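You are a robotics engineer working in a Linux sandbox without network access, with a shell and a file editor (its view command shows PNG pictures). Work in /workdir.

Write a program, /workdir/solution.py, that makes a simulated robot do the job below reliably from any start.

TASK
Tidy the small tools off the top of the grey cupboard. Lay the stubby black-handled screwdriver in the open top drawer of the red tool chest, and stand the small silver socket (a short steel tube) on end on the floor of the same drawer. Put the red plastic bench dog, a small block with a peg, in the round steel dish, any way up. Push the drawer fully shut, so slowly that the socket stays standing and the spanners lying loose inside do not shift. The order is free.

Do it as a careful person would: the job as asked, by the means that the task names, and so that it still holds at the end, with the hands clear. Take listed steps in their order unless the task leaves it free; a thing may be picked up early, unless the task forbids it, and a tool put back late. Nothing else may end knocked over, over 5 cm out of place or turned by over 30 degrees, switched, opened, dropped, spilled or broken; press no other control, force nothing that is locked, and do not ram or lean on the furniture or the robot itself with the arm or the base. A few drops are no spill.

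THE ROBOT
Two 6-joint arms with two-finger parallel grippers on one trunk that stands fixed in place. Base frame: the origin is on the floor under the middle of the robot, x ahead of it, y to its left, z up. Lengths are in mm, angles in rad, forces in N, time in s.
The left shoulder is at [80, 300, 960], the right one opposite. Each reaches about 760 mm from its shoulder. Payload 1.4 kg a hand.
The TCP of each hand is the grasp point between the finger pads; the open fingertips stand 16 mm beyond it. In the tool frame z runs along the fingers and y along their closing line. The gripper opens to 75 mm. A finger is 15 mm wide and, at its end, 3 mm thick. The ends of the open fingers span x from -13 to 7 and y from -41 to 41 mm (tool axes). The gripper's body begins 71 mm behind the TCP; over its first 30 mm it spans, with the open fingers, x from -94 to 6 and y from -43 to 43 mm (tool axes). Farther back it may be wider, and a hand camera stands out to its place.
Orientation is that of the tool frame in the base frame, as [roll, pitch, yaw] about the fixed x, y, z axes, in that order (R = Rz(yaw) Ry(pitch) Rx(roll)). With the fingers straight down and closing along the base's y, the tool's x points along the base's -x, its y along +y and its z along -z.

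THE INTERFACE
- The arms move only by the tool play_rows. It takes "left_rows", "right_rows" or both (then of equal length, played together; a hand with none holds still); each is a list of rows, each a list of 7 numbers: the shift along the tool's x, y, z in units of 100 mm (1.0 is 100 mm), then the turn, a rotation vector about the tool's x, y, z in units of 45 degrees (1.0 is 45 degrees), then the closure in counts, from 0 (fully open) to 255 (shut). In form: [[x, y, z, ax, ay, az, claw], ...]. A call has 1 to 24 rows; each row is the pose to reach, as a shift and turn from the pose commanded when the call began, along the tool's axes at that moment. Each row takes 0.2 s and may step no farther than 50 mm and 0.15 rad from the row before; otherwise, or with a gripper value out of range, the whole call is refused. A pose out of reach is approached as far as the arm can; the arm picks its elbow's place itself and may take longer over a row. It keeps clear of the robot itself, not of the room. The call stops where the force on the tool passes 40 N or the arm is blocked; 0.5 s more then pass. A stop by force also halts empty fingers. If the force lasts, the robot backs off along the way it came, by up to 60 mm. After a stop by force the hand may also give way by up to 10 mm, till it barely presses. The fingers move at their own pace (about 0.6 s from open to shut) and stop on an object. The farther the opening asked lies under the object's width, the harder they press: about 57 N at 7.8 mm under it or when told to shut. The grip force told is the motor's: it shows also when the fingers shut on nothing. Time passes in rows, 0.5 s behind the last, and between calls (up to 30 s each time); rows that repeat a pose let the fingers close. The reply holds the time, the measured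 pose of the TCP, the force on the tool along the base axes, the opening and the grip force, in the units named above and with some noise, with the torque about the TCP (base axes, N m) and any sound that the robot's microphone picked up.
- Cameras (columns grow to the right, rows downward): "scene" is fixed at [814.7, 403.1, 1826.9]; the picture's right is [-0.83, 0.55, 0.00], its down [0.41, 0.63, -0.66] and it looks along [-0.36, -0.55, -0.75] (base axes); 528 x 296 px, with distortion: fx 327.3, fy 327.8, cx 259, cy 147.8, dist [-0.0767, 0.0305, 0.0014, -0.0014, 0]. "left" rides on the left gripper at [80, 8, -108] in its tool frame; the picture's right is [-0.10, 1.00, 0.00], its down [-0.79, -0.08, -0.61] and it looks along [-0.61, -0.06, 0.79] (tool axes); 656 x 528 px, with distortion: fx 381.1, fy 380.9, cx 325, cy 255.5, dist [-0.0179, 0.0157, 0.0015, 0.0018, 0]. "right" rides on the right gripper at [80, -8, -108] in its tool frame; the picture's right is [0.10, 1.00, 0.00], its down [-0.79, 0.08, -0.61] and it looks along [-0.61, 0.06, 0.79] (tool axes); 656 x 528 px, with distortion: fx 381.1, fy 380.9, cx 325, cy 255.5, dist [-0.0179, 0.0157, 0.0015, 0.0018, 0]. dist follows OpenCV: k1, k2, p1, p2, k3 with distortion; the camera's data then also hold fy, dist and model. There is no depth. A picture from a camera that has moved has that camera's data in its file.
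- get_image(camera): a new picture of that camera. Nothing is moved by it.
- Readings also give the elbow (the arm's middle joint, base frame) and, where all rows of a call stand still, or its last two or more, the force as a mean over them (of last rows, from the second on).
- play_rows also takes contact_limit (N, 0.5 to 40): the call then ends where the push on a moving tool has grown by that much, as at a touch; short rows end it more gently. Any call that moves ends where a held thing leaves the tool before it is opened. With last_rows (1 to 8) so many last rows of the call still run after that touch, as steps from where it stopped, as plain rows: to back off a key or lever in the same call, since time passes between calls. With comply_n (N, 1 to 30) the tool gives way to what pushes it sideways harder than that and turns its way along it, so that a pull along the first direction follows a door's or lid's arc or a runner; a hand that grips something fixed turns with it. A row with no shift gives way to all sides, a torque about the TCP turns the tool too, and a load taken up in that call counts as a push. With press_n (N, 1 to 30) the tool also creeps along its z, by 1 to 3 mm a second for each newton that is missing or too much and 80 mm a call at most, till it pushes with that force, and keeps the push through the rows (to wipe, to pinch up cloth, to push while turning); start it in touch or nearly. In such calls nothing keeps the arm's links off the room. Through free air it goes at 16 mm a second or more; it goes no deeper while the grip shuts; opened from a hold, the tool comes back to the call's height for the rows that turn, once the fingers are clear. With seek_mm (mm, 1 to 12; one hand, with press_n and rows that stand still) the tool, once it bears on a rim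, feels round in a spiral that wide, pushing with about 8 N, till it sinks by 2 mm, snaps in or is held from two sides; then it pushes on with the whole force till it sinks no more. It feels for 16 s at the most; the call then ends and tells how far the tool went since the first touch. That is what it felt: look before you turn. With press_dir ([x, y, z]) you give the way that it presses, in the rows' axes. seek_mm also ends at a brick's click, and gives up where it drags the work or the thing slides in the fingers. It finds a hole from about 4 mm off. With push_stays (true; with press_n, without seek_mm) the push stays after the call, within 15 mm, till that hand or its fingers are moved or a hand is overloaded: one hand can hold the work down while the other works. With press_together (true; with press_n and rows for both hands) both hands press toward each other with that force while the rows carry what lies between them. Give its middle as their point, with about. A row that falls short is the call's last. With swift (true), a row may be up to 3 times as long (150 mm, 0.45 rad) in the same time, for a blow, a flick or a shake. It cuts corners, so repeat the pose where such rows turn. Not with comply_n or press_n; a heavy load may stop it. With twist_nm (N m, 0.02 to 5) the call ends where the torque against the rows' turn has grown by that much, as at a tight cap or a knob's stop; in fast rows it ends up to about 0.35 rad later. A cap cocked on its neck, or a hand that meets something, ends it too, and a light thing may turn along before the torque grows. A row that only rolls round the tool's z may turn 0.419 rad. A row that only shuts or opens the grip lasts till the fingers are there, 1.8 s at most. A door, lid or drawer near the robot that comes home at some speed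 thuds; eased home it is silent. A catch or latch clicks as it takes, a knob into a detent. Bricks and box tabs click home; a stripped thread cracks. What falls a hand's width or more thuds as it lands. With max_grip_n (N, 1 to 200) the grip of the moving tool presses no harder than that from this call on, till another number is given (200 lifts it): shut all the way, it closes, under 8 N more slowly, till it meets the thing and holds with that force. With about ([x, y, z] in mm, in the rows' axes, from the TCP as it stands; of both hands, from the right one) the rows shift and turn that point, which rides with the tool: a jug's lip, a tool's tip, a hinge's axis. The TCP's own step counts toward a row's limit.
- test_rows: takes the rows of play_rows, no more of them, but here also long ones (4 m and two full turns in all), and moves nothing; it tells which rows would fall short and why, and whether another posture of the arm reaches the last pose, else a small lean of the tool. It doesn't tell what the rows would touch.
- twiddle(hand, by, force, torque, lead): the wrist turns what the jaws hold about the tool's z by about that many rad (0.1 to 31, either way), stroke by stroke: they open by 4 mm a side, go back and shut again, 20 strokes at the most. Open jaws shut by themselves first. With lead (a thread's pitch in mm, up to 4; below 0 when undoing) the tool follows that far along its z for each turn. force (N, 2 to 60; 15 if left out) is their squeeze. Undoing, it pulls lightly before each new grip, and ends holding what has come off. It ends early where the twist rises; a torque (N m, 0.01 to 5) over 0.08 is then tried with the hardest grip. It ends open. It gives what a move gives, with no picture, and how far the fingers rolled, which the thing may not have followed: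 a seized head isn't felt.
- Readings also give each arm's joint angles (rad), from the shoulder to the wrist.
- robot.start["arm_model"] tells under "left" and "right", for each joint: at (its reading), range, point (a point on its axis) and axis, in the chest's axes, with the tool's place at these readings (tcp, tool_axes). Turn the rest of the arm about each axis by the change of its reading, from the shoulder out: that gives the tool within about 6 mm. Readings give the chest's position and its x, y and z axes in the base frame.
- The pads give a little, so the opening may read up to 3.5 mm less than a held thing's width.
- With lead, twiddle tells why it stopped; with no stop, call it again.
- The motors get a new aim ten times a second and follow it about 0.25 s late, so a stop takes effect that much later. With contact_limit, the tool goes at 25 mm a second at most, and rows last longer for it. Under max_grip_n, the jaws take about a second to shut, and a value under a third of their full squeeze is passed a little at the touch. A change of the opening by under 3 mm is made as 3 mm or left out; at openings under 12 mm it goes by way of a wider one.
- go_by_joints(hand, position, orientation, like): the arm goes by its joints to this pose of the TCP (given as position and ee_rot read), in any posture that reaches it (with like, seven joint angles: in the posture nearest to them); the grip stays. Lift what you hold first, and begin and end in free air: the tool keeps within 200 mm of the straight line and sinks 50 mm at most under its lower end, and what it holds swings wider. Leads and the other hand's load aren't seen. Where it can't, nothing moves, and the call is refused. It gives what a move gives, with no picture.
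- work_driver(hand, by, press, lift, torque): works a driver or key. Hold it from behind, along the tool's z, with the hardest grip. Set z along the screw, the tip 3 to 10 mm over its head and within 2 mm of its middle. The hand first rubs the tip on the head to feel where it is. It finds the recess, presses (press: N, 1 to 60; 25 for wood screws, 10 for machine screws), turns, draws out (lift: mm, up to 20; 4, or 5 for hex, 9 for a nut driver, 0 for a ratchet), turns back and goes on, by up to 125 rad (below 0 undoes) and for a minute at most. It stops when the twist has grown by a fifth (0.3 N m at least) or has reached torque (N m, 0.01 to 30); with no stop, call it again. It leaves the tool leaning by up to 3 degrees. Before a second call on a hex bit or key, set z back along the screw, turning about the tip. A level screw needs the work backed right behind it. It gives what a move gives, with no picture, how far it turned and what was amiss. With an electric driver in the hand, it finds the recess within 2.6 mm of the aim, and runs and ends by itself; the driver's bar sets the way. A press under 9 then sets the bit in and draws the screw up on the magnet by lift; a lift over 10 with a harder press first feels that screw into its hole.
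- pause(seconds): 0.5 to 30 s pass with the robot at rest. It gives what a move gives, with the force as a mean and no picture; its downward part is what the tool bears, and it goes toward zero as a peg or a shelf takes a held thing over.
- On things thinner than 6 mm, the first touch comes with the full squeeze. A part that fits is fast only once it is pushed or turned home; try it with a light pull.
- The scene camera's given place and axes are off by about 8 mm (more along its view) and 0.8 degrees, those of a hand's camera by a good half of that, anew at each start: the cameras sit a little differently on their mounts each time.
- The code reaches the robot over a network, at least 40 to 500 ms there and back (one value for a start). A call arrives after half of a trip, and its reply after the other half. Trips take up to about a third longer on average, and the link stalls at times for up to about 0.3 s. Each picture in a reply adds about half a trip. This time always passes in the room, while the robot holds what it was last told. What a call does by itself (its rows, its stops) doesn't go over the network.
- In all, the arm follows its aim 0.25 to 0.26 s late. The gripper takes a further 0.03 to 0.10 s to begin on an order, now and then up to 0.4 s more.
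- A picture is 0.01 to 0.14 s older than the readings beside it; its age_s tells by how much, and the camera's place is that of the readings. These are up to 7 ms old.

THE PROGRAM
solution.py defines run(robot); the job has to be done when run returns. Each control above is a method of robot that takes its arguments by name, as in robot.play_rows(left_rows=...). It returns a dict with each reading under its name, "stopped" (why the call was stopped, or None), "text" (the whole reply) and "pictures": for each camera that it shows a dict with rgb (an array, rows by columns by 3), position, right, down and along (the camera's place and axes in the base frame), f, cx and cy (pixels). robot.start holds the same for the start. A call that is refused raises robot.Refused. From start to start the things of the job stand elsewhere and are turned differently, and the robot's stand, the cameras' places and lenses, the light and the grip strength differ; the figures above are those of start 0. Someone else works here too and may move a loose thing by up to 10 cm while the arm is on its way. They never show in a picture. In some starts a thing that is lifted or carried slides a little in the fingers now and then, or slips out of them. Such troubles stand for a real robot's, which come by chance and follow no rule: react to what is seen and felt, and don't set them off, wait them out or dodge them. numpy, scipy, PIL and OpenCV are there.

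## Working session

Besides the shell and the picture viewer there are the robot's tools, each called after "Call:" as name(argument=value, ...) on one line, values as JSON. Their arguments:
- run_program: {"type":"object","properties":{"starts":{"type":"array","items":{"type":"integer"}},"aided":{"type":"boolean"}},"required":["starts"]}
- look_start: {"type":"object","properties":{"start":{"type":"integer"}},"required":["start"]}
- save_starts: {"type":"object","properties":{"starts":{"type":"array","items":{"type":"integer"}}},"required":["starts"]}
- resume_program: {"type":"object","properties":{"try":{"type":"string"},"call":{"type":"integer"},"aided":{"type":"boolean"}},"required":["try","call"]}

Start 0 reads:
time: 0.0
left_position: [394.6, 298.1, 886.9]
left_ee_rot: [-3.133, -0.011, 3.136]
left_force: [-0.5, 0.5, 0.3]
left_torque: [-0.04, -0.01, 0.0]
left_opening: 75.0
left_grasp_force: 0.1
left_joint angles: [0.002, 0.466, 0.0, 1.623, 1.063, 1.562, -0.003]
left_elbow: [199.1, 299.9, 1195.9]
right_position: [161.5, -540.2, 983.4]
right_ee_rot: [-3.138, 0.004, -3.141]
right_force: [0.2, 0.2, 0.3]
right_torque: [-0.03, -0.03, -0.02]
right_opening: 75.0
right_grasp_force: 0.1
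right_joint angles: [-1.026, 0.03, 0.0, 1.782, 1.326, 1.571, -1.026]
right_elbow: [74.0, -324.0, 1224.1]
chest position: [-0.0, 0.1, 960.0]
chest axes: [[1.0, 0.0, 0.0], [0.0, 1.0, 0.0], [0.0, 0.0, 1.0]]
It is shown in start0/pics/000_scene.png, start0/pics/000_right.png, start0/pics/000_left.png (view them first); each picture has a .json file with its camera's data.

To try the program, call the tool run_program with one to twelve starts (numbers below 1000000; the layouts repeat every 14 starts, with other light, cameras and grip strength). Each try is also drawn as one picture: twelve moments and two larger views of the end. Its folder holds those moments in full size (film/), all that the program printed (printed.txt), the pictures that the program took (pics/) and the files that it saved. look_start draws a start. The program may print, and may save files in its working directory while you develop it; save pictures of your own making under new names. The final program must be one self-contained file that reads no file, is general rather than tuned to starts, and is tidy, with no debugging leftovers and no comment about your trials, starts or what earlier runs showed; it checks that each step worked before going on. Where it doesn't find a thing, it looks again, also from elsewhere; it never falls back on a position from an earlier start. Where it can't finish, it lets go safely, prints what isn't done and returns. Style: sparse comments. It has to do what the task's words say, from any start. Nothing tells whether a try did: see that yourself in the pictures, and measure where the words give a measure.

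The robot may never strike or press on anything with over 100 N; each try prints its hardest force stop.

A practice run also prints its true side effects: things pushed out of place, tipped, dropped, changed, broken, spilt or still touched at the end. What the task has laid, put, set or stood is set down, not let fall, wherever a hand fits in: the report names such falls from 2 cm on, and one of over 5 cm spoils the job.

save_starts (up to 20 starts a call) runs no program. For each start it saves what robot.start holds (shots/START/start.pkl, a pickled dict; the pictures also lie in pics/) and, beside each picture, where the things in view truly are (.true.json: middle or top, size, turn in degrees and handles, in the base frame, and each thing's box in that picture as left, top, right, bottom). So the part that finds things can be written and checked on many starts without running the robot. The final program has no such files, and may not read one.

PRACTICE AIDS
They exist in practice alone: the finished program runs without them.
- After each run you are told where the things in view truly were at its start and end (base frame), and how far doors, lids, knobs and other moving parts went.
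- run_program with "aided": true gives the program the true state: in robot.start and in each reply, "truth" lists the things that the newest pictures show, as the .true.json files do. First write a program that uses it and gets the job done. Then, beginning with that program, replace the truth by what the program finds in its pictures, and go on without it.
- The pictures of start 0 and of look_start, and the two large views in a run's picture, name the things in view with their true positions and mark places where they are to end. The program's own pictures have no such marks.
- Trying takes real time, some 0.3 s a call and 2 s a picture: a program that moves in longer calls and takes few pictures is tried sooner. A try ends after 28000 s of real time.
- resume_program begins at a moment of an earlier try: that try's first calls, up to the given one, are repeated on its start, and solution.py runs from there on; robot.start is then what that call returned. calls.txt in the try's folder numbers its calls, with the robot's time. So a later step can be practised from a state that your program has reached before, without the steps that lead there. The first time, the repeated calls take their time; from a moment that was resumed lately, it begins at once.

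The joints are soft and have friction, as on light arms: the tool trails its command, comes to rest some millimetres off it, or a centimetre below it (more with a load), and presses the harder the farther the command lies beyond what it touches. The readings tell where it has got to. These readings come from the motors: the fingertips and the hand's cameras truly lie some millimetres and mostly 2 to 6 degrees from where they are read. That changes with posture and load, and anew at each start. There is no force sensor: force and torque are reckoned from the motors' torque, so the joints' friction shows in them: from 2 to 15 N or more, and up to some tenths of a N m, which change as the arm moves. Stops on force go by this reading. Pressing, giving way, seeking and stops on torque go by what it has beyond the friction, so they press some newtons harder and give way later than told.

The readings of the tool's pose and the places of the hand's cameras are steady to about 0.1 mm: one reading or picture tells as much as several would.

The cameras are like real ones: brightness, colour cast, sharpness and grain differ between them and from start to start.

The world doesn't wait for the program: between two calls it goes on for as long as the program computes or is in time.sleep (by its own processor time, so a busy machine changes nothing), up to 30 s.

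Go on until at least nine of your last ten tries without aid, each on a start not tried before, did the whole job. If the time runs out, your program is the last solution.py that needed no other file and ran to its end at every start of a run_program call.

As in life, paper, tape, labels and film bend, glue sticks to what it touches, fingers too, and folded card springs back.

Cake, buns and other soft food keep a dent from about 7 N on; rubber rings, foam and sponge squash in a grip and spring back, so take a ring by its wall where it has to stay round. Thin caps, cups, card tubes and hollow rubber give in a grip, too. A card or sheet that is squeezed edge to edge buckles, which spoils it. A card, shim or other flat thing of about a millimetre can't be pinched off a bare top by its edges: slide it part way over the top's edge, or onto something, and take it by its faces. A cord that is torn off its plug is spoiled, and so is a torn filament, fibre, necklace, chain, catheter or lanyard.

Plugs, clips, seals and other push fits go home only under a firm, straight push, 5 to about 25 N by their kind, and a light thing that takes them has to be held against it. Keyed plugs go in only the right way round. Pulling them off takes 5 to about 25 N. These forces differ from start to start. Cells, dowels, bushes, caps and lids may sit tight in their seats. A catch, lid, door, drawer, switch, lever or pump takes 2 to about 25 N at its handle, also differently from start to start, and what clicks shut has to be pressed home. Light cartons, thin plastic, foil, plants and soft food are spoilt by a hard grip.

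```bash
cd /workdir; ls -laR . | head -50; cat start0/pics/*.json; nproc; free -g; python3 -c "import cv2, scipy, numpy; print(cv2.__version__, scipy.__version__, numpy.__version__)"; pip list 2>/dev/null
```

```text
.:
total 16
drwxr-xr-x  4 agent agent 4096 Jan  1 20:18 .
drwxr-xr-x 22 root  root  4096 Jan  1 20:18 ..
drwxr-xr-x  2 agent agent 4096 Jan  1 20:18 pics
drwxr-xr-x  3 agent agent 4096 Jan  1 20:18 start0

./pics:
total 8
drwxr-xr-x 2 agent agent 4096 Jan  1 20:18 .
drwxr-xr-x 4 agent agent 4096 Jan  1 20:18 ..

./start0:
total 12
drwxr-xr-x 3 agent agent 4096 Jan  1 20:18 .
drwxr-xr-x 4 agent agent 4096 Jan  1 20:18 ..
drwxr-xr-x 2 agent agent 4096 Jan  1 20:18 pics

./start0/pics:
total 1108
drwxr-xr-x 2 agent agent   4096 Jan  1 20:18 .
drwxr-xr-x 3 agent agent   4096 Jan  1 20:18 ..
-rw-r--r-- 1 agent agent    273 Jan  1  1970 000_left.json
-rw-r--r-- 1 agent agent 402467 Jan  1  1970 000_left.png
-rw-r--r-- 1 agent agent    274 Jan  1  1970 000_right.json
-rw-r--r-- 1 agent agent 428603 Jan  1  1970 000_right.png
-rw-r--r-- 1 agent agent    275 Jan  1  1970 000_scene.json
-rw-r--r-- 1 agent agent 276849 Jan  1  1970 000_scene.png
{"position": [315.7, 307.5, 994.8], "right": [0.1026, 0.9947, -0.009], "down": [0.7925, -0.0762, 0.6052], "along": [0.6013, -0.0693, -0.796], "f": 381.1, "cx": 325.0, "cy": 255.5, "fy": 380.9, "dist": [-0.0179, 0.0157, 0.0015, 0.0018, 0], "model": "radial", "age_s": 0.043}{"position": [81.3, -547.3, 1091.8], "right": [-0.0975, 0.9952, -0.0034], "down": [0.7848, 0.079, 0.6148], "along": [0.6121, 0.0574, -0.7888], "f": 381.1, "cx": 325.0, "cy": 255.5, "fy": 380.9, "dist": [-0.0179, 0.0157, 0.0015, 0.0018, 0], "model": "radial", "age_s": 0.045}{"position": [814.7, 403.1, 1826.9], "right": [-0.8347, 0.5506, 0.0], "down": [0.4134,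 0.6267, -0.6606], "along": [-0.3638, -0.5514, -0.7507], "f": 327.3, "cx": 259.0, "cy": 147.8, "fy": 327.8, "dist": [-0.0767, 0.0305, 0.0014, -0.0014, 0], "model": "radial", "age_s": 0.067}2
               total        used        free      shared  buff/cache   available
Mem:               3           0           3           0           0           3
Swap:              0           0           0
4.12.0 1.16.1 2.3.5
```

View /workdir/start0/pics/000_scene.png

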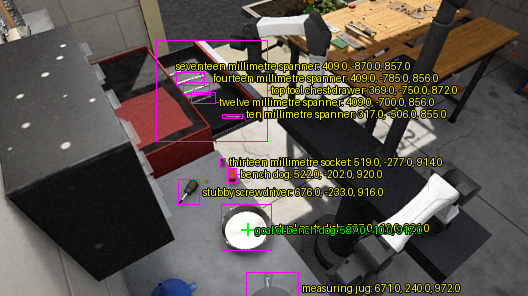

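View /workdir/start0/pics/000_left.png

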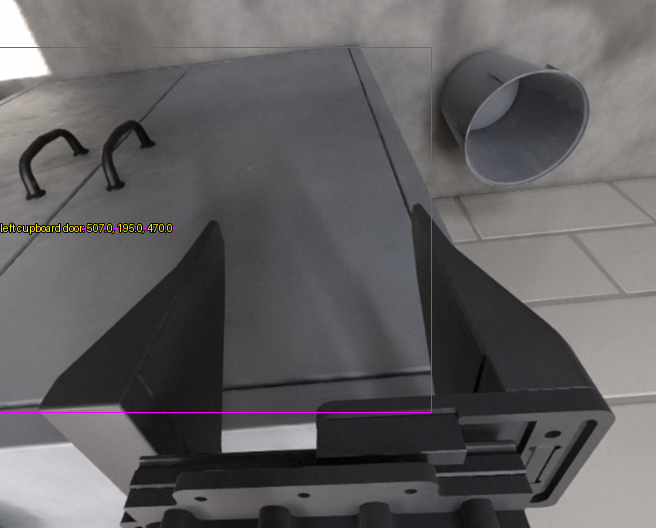

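View /workdir/start0/pics/000_right.png

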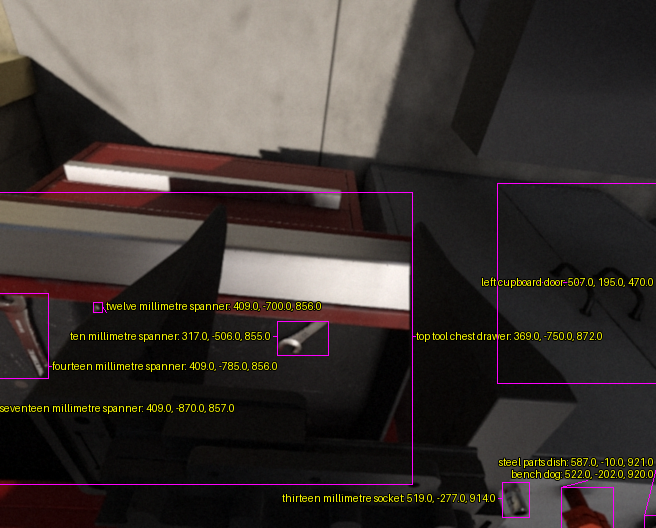

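Call:
save_starts(starts=[0,1,2,3,4,5,6,7,8,9,10,11,12,13])

```text
shots/0: start.pkl, pics/000_scene.true.json, pics/000_right.true.json, pics/000_left.true.json
shots/1: start.pkl, pics/000_scene.true.json, pics/000_right.true.json, pics/000_left.true.json
shots/2: start.pkl, pics/000_scene.true.json, pics/000_right.true.json, pics/000_left.true.json
shots/3: start.pkl, pics/000_scene.true.json, pics/000_right.true.json, pics/000_left.true.json
shots/4: start.pkl, pics/000_scene.true.json, pics/000_right.true.json, pics/000_left.true.json
shots/5: start.pkl, pics/000_scene.true.json, pics/000_right.true.json, pics/000_left.true.json
shots/6: start.pkl, pics/000_scene.true.json, pics/000_right.true.json, pics/000_left.true.json
shots/7: start.pkl, pics/000_scene.true.json, pics/000_right.true.json, pics/000_left.true.json
shots/8: start.pkl, pics/000_scene.true.json, pics/000_right.true.json, pics/000_left.true.json
shots/9: start.pkl, pics/000_scene.true.json, pics/000_right.true.json, pics/000_left.true.json
shots/10: start.pkl, pics/000_scene.true.json, pics/000_right.true.json, pics/000_left.true.json
shots/11: start.pkl, pics/000_scene.true.json, pics/000_right.true.json, pics/000_left.true.json
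shots/12: start.pkl, pics/000_scene.true.json, pics/000_right.true.json, pics/000_left.true.json
shots/13: start.pkl, pics/000_scene.true.json, pics/000_right.true.json, pics/000_left.true.json
```

```bash
cd /workdir; ls -R shots/0; cat shots/0/pics/000_scene.true.json; echo; cat shots/0/pics/000_right.true.json; echo; python3 -c "
import pickle
d=pickle.load(open('shots/0/start.pkl','rb'))
import pprint
for k,v in d.items():
    if k=='pictures':
        for c,p in v.items():
            print(c,{a:(b if a!='rgb' else (b.shape,b.dtype)) for a,b in p.items()})
    else: print(k, v)
"
```

```text
shots/0:
pics
start.pkl

shots/0/pics:
000_left.json
000_left.png
000_left.true.json
000_right.json
000_right.png
000_right.true.json
000_scene.json
000_scene.png
000_scene.true.json
{"time_s": 0.0, "things": [{"name": "thirteen millimetre socket", "centre": [519.0, -277.0, 914.0], "size": [19.0, 18.0, 28.0], "yaw": -14.0, "tilt": 0, "foot_top_z": [900.0, 928.0], "box": [220, 158, 225, 167]}, {"name": "stubby screwdriver", "centre": [676.0, -233.0, 916.0], "size": [95.0, 36.0, 33.0], "yaw": 27.0, "tilt": 0, "foot_top_z": [900.0, 933.0], "handles": [[653.0, -245.0, 916.0]], "box": [178, 179, 199, 204]}, {"name": "bench dog", "centre": [522.0, -202.0, 920.0], "size": [44.0, 27.0, 41.0], "yaw": -118.0, "tilt": 0, "foot_top_z": [900.0, 941.0], "box": [228, 168, 236, 182]}, {"name": "steel parts dish", "centre": [587.0, -10.0, 921.0], "size": [150.0, 146.0, 42.0], "yaw": 1.0, "tilt": 0, "foot_top_z": [900.0, 942.0], "box": [221, 204, 271, 250]}, {"name": "top tool chest drawer", "centre": [369.0, -750.0, 872.0], "handles": [[206.0, -750.0, 912.0]], "moves": "slides", "axis": [-1.0, 0.0, 0.0], "now": 250.0, "shut_open": [0.0, 375.0], "box": [156, 40, 267, 141]}, {"name": "ten millimetre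 spanner", "centre": [317.0, -506.0, 855.0], "size": [141.0, 23.0, 7.0], "yaw": -36.0, "tilt": 1, "foot_top_z": [851.0, 860.0], "handles": [[317.0, -507.0, 855.0]], "box": [222, 114, 242, 118]}, {"name": "measuring jug", "centre": [671.0, 240.0, 972.0], "size": [173.0, 120.0, 145.0], "yaw": -120.0, "tilt": 0, "foot_top_z": [900.0, 1045.0], "handles": [[630.0, 171.0, 980.0]], "box": [246, 272, 298, 306]}, {"name": "twelve millimetre spanner", "centre": [409.0, -700.0, 856.0], "size": [163.0, 28.0, 8.0], "yaw": -179.0, "tilt": 1, "foot_top_z": [850.0, 861.0], "handles": [[408.0, -699.0, 856.0]], "box": [191, 92, 215, 103]}, {"name": "fourteen millimetre spanner", "centre": [409.0, -785.0, 856.0], "size": [184.0, 32.0, 10.0], "yaw": -180.0, "tilt": 1, "foot_top_z": [850.0, 862.0], "handles": [[408.0, -784.0, 856.0]], "box": [183, 82, 209, 94]}, {"name": "seventeen millimetre spanner", "centre": [409.0, -870.0, 857.0], "size": [215.0, 39.0, 11.0], "yaw": 178.0, "tilt": 1, "foot_top_z": [850.0, 864.0], "handles": [[408.0, -869.0, 857.0]], "box": [176, 72, 204, 85]}, {"name": "left cupboard door", "centre": [507.0, 195.0, 470.0], "handles": [[458.0, 66.0, 558.0]], "moves": "turns", "axis": [0.0, 0.0, -1.0], "pivot": [498.0, 369.0, 470.0], "now": 0.0, "shut_open": [0.0, 105.0]}]}
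{"time_s": 0.0, "things": [{"name": "thirteen millimetre socket", "centre": [519.0, -277.0, 914.0], "size": [19.0, 18.0, 28.0], "yaw": -14.0, "tilt": 0, "foot_top_z": [900.0, 928.0], "box": [502, 482, 529, 517]}, {"name": "stubby screwdriver", "centre": [676.0, -233.0, 916.0], "size": [95.0, 36.0, 33.0], "yaw": 27.0, "tilt": 0, "foot_top_z": [900.0, 933.0], "handles": [[653.0, -245.0, 916.0]]}, {"name": "bench dog", "centre": [522.0, -202.0, 920.0], "size": [44.0, 27.0, 41.0], "yaw": -118.0, "tilt": 0, "foot_top_z": [900.0, 941.0], "box": [561, 487, 613, 532]}, {"name": "steel parts dish", "centre": [587.0, -10.0, 921.0], "size": [150.0, 146.0, 42.0], "yaw": 1.0, "tilt": 0, "foot_top_z": [900.0, 942.0], "box": [644, 515, 671, 533]}, {"name": "top tool chest drawer", "centre": [369.0, -750.0, 872.0], "handles": [[206.0, -750.0, 912.0]], "moves": "slides", "axis": [-1.0, 0.0, 0.0], "now": 250.0, "shut_open": [0.0, 375.0], "box": [-16, 192, 412, 484]}, {"name": "ten millimetre spanner", "centre": [317.0, -506.0, 855.0], "size": [141.0, 23.0, 7.0], "yaw": -36.0, "tilt": 1, "foot_top_z": [851.0, 860.0], "handles": [[317.0, -507.0, 855.0]], "box": [277, 321, 328, 355]}, {"name": "measuring jug", "centre": [671.0, 240.0, 972.0], "size": [173.0, 120.0, 145.0], "yaw": -120.0, "tilt": 0, "foot_top_z": [900.0, 1045.0], "handles": [[630.0, 171.0, 980.0]]}, {"name": "twelve millimetre spanner", "centre": [409.0, -700.0, 856.0], "size": [163.0, 28.0, 8.0], "yaw": -179.0, "tilt": 1, "foot_top_z": [850.0, 861.0], "handles": [[408.0, -699.0, 856.0]], "box": [93, 302, 102, 312]}, {"name": "fourteen millimetre spanner", "centre": [409.0, -785.0, 856.0], "size": [184.0, 32.0, 10.0], "yaw": -180.0, "tilt": 1, "foot_top_z": [850.0, 862.0], "handles": [[408.0, -784.0, 856.0]], "box": [-14, 293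, 48, 378]}, {"name": "seventeen millimetre spanner", "centre": [409.0, -870.0, 857.0], "size": [215.0, 39.0, 11.0], "yaw": 178.0, "tilt": 1, "foot_top_z": [850.0, 864.0], "handles": [[408.0, -869.0, 857.0]], "box": [-15, 399, -6, 419]}, {"name": "left cupboard door", "centre": [507.0, 195.0, 470.0], "handles": [[458.0, 66.0, 558.0]], "moves": "turns", "axis": [0.0, 0.0, -1.0], "pivot": [498.0, 369.0, 470.0], "now": 0.0, "shut_open": [0.0, 105.0], "box": [497, 183, 668, 383]}]}
stopped None
text time: 0.0
left_position: [394.6, 298.1, 886.9]
left_ee_rot: [-3.133, -0.011, 3.136]
left_force: [-0.5, 0.5, 0.3]
left_torque: [-0.04, -0.01, 0.0]
left_opening: 75.0
left_grasp_force: 0.1
left_joint angles: [0.002, 0.466, 0.0, 1.623, 1.063, 1.562, -0.003]
left_elbow: [199.1, 299.9, 1195.9]
right_position: [161.5, -540.2, 983.4]
right_ee_rot: [-3.138, 0.004, -3.141]
right_force: [0.2, 0.2, 0.3]
right_torque: [-0.03, -0.03, -0.02]
right_opening: 75.0
right_grasp_force: 0.1
right_joint angles: [-1.026, 0.03, 0.0, 1.782, 1.326, 1.571, -1.026]
right_elbow: [74.0, -324.0, 1224.1]
chest position: [-0.0, 0.1, 960.0]
chest axes: [[1.0, 0.0, 0.0], [0.0, 1.0, 0.0], [0.0, 0.0, 1.0]]
time 0.0
left_position [394.6, 298.1, 886.9]
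left_ee_rot [-3.133, -0.011, 3.136]
left_force [-0.5, 0.5, 0.3]
left_torque [-0.04, -0.01, 0.0]
left_opening 75.0
left_grasp_force 0.1
left_joint angles [0.002, 0.466, 0.0, 1.623, 1.063, 1.562, -0.003]
left_elbow [199.1, 299.9, 1195.9]
right_position [161.5, -540.2, 983.4]
right_ee_rot [-3.138, 0.004, -3.141]
right_force [0.2, 0.2, 0.3]
right_torque [-0.03, -0.03, -0.02]
right_opening 75.0
right_grasp_force 0.1
right_joint angles [-1.026, 0.03, 0.0, 1.782, 1.326, 1.571, -1.026]
right_elbow [74.0, -324.0, 1224.1]
chest position [-0.0, 0.1, 960.0]
chest axes [[1.0, 0.0, 0.0], [0.0, 1.0, 0.0], [0.0, 0.0, 1.0]]
scene {'position': array([ 814.7,  403.1, 1826.9]), 'right': array([-0.8347,  0.5506,  0.    ]), 'down': array([ 0.4134,  0.6267, -0.6606]), 'along': array([-0.3638, -0.5514, -0.7507]), 'f': 327.3, 'cx': 259.0, 'cy': 147.8, 'fy': 327.8, 'dist': array([-0.0767,  0.0305,  0.0014, -0.0014,  0.    ]), 'model': 'radial', 'age_s': 0.067, 'rgb': ((296, 528, 3), dtype('uint8'))}
right {'position': array([  81.3, -547.3, 1091.8]), 'right': array([-0.0975,  0.9952, -0.0034]), 'down': array([0.7848, 0.079 , 0.6148]), 'along': array([ 0.6121,  0.0574, -0.7888]), 'f': 381.1, 'cx': 325.0, 'cy': 255.5, 'fy': 380.9, 'dist': array([-0.0179,  0.0157,  0.0015,  0.0018,  0.    ]), 'model': 'radial', 'age_s': 0.045, 'rgb': ((528, 656, 3), dtype('uint8'))}
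left {'position': array([315.7, 307.5, 994.8]), 'right': array([ 0.1026,  0.9947, -0.009 ]), 'down': array([ 0.7925, -0.0762,  0.6052]), 'along': array([ 0.6013, -0.0693, -0.796 ]), 'f': 381.1, 'cx': 325.0, 'cy': 255.5, 'fy': 380.9, 'dist': array([-0.0179,  0.0157,  0.0015,  0.0018,  0.    ]), 'model': 'radial', 'age_s': 0.043, 'rgb': ((528, 656, 3), dtype('uint8'))}
arm_model {'left': {'at': [0.00192, 0.46565, 0.0, 1.62333, 1.06291, 1.56259, -0.00367], 'range': [[-2.58309, 3.01942], [-1.53589, 2.05949], [0.0, 0.0], [0.03491, 3.05433], [-1.53589, 1.53589], [0.03491, 3.10669], [-2.05949, 2.05949]], 'point': [[60.0, 300.0, -40.9], [80.0, 299.9, 0.0], [80.0, 299.9, 0.0], [198.5, 299.7, 235.9], [441.1, 299.2, 166.7], [479.8, 299.2, 92.3], [440.0, 299.0, 57.4]], 'axis': [[0.0, 0.0, -1.0], [0.002, 1.0, 0.0], [0.0, 0.0, 0.0], [0.002, 1.0, 0.0], [0.002, 1.0, 0.0], [0.9999, -0.002, -0.0104], [0.0104, 0.0081, 0.9999]], 'slides': [False, False, False, False, False, False, False], 'tcp': [394.6, 298.1, -73.2], 'tool_axes': [[-0.9999, 0.0057, 0.0103], [0.0056, 1.0, -0.0082], [-0.0104, -0.0081, -0.9999]]}, 'right': {'at': [-1.02608, 0.02897, 0.0, 1.78268, 1.32593, 1.56992, -1.02556], 'range': [[-2.58309, 3.01942], [-1.53589, 2.05949], [0.0, 0.0], [0.03491, 3.05433], [-1.53589, 1.53589], [0.03491, 3.10669], [-2.05949, 2.05949]], 'point': [[60.0, -300.0, -40.9], [70.4, -317.1, 0.0], [70.4, -317.1, 0.0], [74.3, -323.6, 263.9], [205.0, -539.4, 263.7], [225.6, -573.4, 189.9], [205.3, -539.7, 154.4]], 'axis': [[0.0, 0.0, 1.0], [0.8553, 0.5181, 0.0], [0.0, 0.0, 0.0], [0.8553, 0.5181, 0.0], [0.8553, 0.5181, 0.0], [-0.5181, 0.8553, -0.004], [0.0028, -0.003, -1.0]], 'slides': [False, False, False, False, False, False, False], 'tcp': [161.6, -540.1, 23.3], 'tool_axes': [[-1.0, 0.0007, -0.0028],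 [0.0007, 1.0, -0.003], [0.0028, -0.003, -1.0]]}}
```

```bash
cd /workdir; cat > /tmp/summ.py <<'E'
import json,pickle,sys,glob
import numpy as np
for s in sorted(int(p.split('/')[1]) for p in glob.glob('shots/*')):
    d=pickle.load(open(f'shots/{s}/start.pkl','rb'))
    t=json.load(open(f'shots/{s}/pics/000_scene.true.json'))
    print('== start',s,'L',d['left_position'],d['left_ee_rot'],'R',d['right_position'],d['right_ee_rot'], 'chest',d['chest position'])
    p=d['pictures']['scene']; print('   scene',p['position'],p['along'],p['f'],p['rgb'].shape, d['pictures']['right']['f'],d['pictures']['right']['rgb'].shape)
    for th in t['things']:
        print('   ',th['name'],th['centre'],th.get('size'),th.get('yaw'),th.get('tilt'),th.get('handles'),th.get('axis'),th.get('now'), '' if 'box' in th else 'NOBOX')
E
python3 /tmp/summ.py
python3 -c "
import cv2,numpy as np
ims=[cv2.imread(f'shots/{s}/pics/000_scene.png') for s in range(14)]
print([i.shape for i in ims])
ims=[cv2.resize(i,(528,296)) for i in ims]+[np.zeros((296,528,3),'uint8')]
cv2.imwrite('/tmp/m.png',np.vstack([np.hstack(ims[i*3:i*3+3]) for i in range(5)]))
"
```

```text
== start 0 L [394.6, 298.1, 886.9] [-3.133, -0.011, 3.136] R [161.5, -540.2, 983.4] [-3.138, 0.004, -3.141] chest [-0.0, 0.1, 960.0]
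   scene [ 814.7  403.1 1826.9] [-0.3638 -0.5514 -0.7507] 327.3 (296, 528, 3) 381.1 (528, 656, 3)
    thirteen millimetre socket [519.0, -277.0, 914.0] [19.0, 18.0, 28.0] -14.0 0 None None None 
    stubby screwdriver [676.0, -233.0, 916.0] [95.0, 36.0, 33.0] 27.0 0 [[653.0, -245.0, 916.0]] None None 
    bench dog [522.0, -202.0, 920.0] [44.0, 27.0, 41.0] -118.0 0 None None None 
    steel parts dish [587.0, -10.0, 921.0] [150.0, 146.0, 42.0] 1.0 0 None None None 
    top tool chest drawer [369.0, -750.0, 872.0] None None None [[206.0, -750.0, 912.0]] [-1.0, 0.0, 0.0] 250.0 
    ten millimetre spanner [317.0, -506.0, 855.0] [141.0, 23.0, 7.0] -36.0 1 [[317.0, -507.0, 855.0]] None None 
    measuring jug [671.0, 240.0, 972.0] [173.0, 120.0, 145.0] -120.0 0 [[630.0, 171.0, 980.0]] None None 
    twelve millimetre spanner [409.0, -700.0, 856.0] [163.0, 28.0, 8.0] -179.0 1 [[408.0, -699.0, 856.0]] None None 
    fourteen millimetre spanner [409.0, -785.0, 856.0] [184.0, 32.0, 10.0] -180.0 1 [[408.0, -784.0, 856.0]] None None 
    seventeen millimetre spanner [409.0, -870.0, 857.0] [215.0, 39.0, 11.0] 178.0 1 [[408.0, -869.0, 857.0]] None None 
    left cupboard door [507.0, 195.0, 470.0] None None None [[458.0, 66.0, 558.0]] [0.0, 0.0, -1.0] 0.0 NOBOX
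== start 1 L [396.5, 299.3, 886.0] [3.14, -0.002, 3.133] R [305.8, -298.2, 884.4] [3.136, 0.002, -3.133] chest [-0.0, -0.2, 960.0]
   scene [   -7.  -1074.7  1802.1] [ 0.3773  0.6213 -0.6867] 318.4 (296, 528, 3) 381.1 (528, 656, 3)
[(296, 528, 3), (296, 528, 3), (296, 528, 3), (296, 528, 3), (296, 528, 3), (296, 528, 3), (296, 528, 3), (296, 528, 3), (296, 528, 3), (296, 528, 3), (296, 528, 3), (296, 528, 3), (296, 528, 3), (296, 528, 3)]Traceback (most recent call last):
  File "/tmp/summ.py", line 9, in <module>
    print('   ',th['name'],th['centre'],th.get('size'),th.get('yaw'),th.get('tilt'),th.get('handles'),th.get('axis'),th.get('now'), '' if 'box' in th else 'NOBOX')
                           ~~^^^^^^^^^^
KeyError: 'centre'
```

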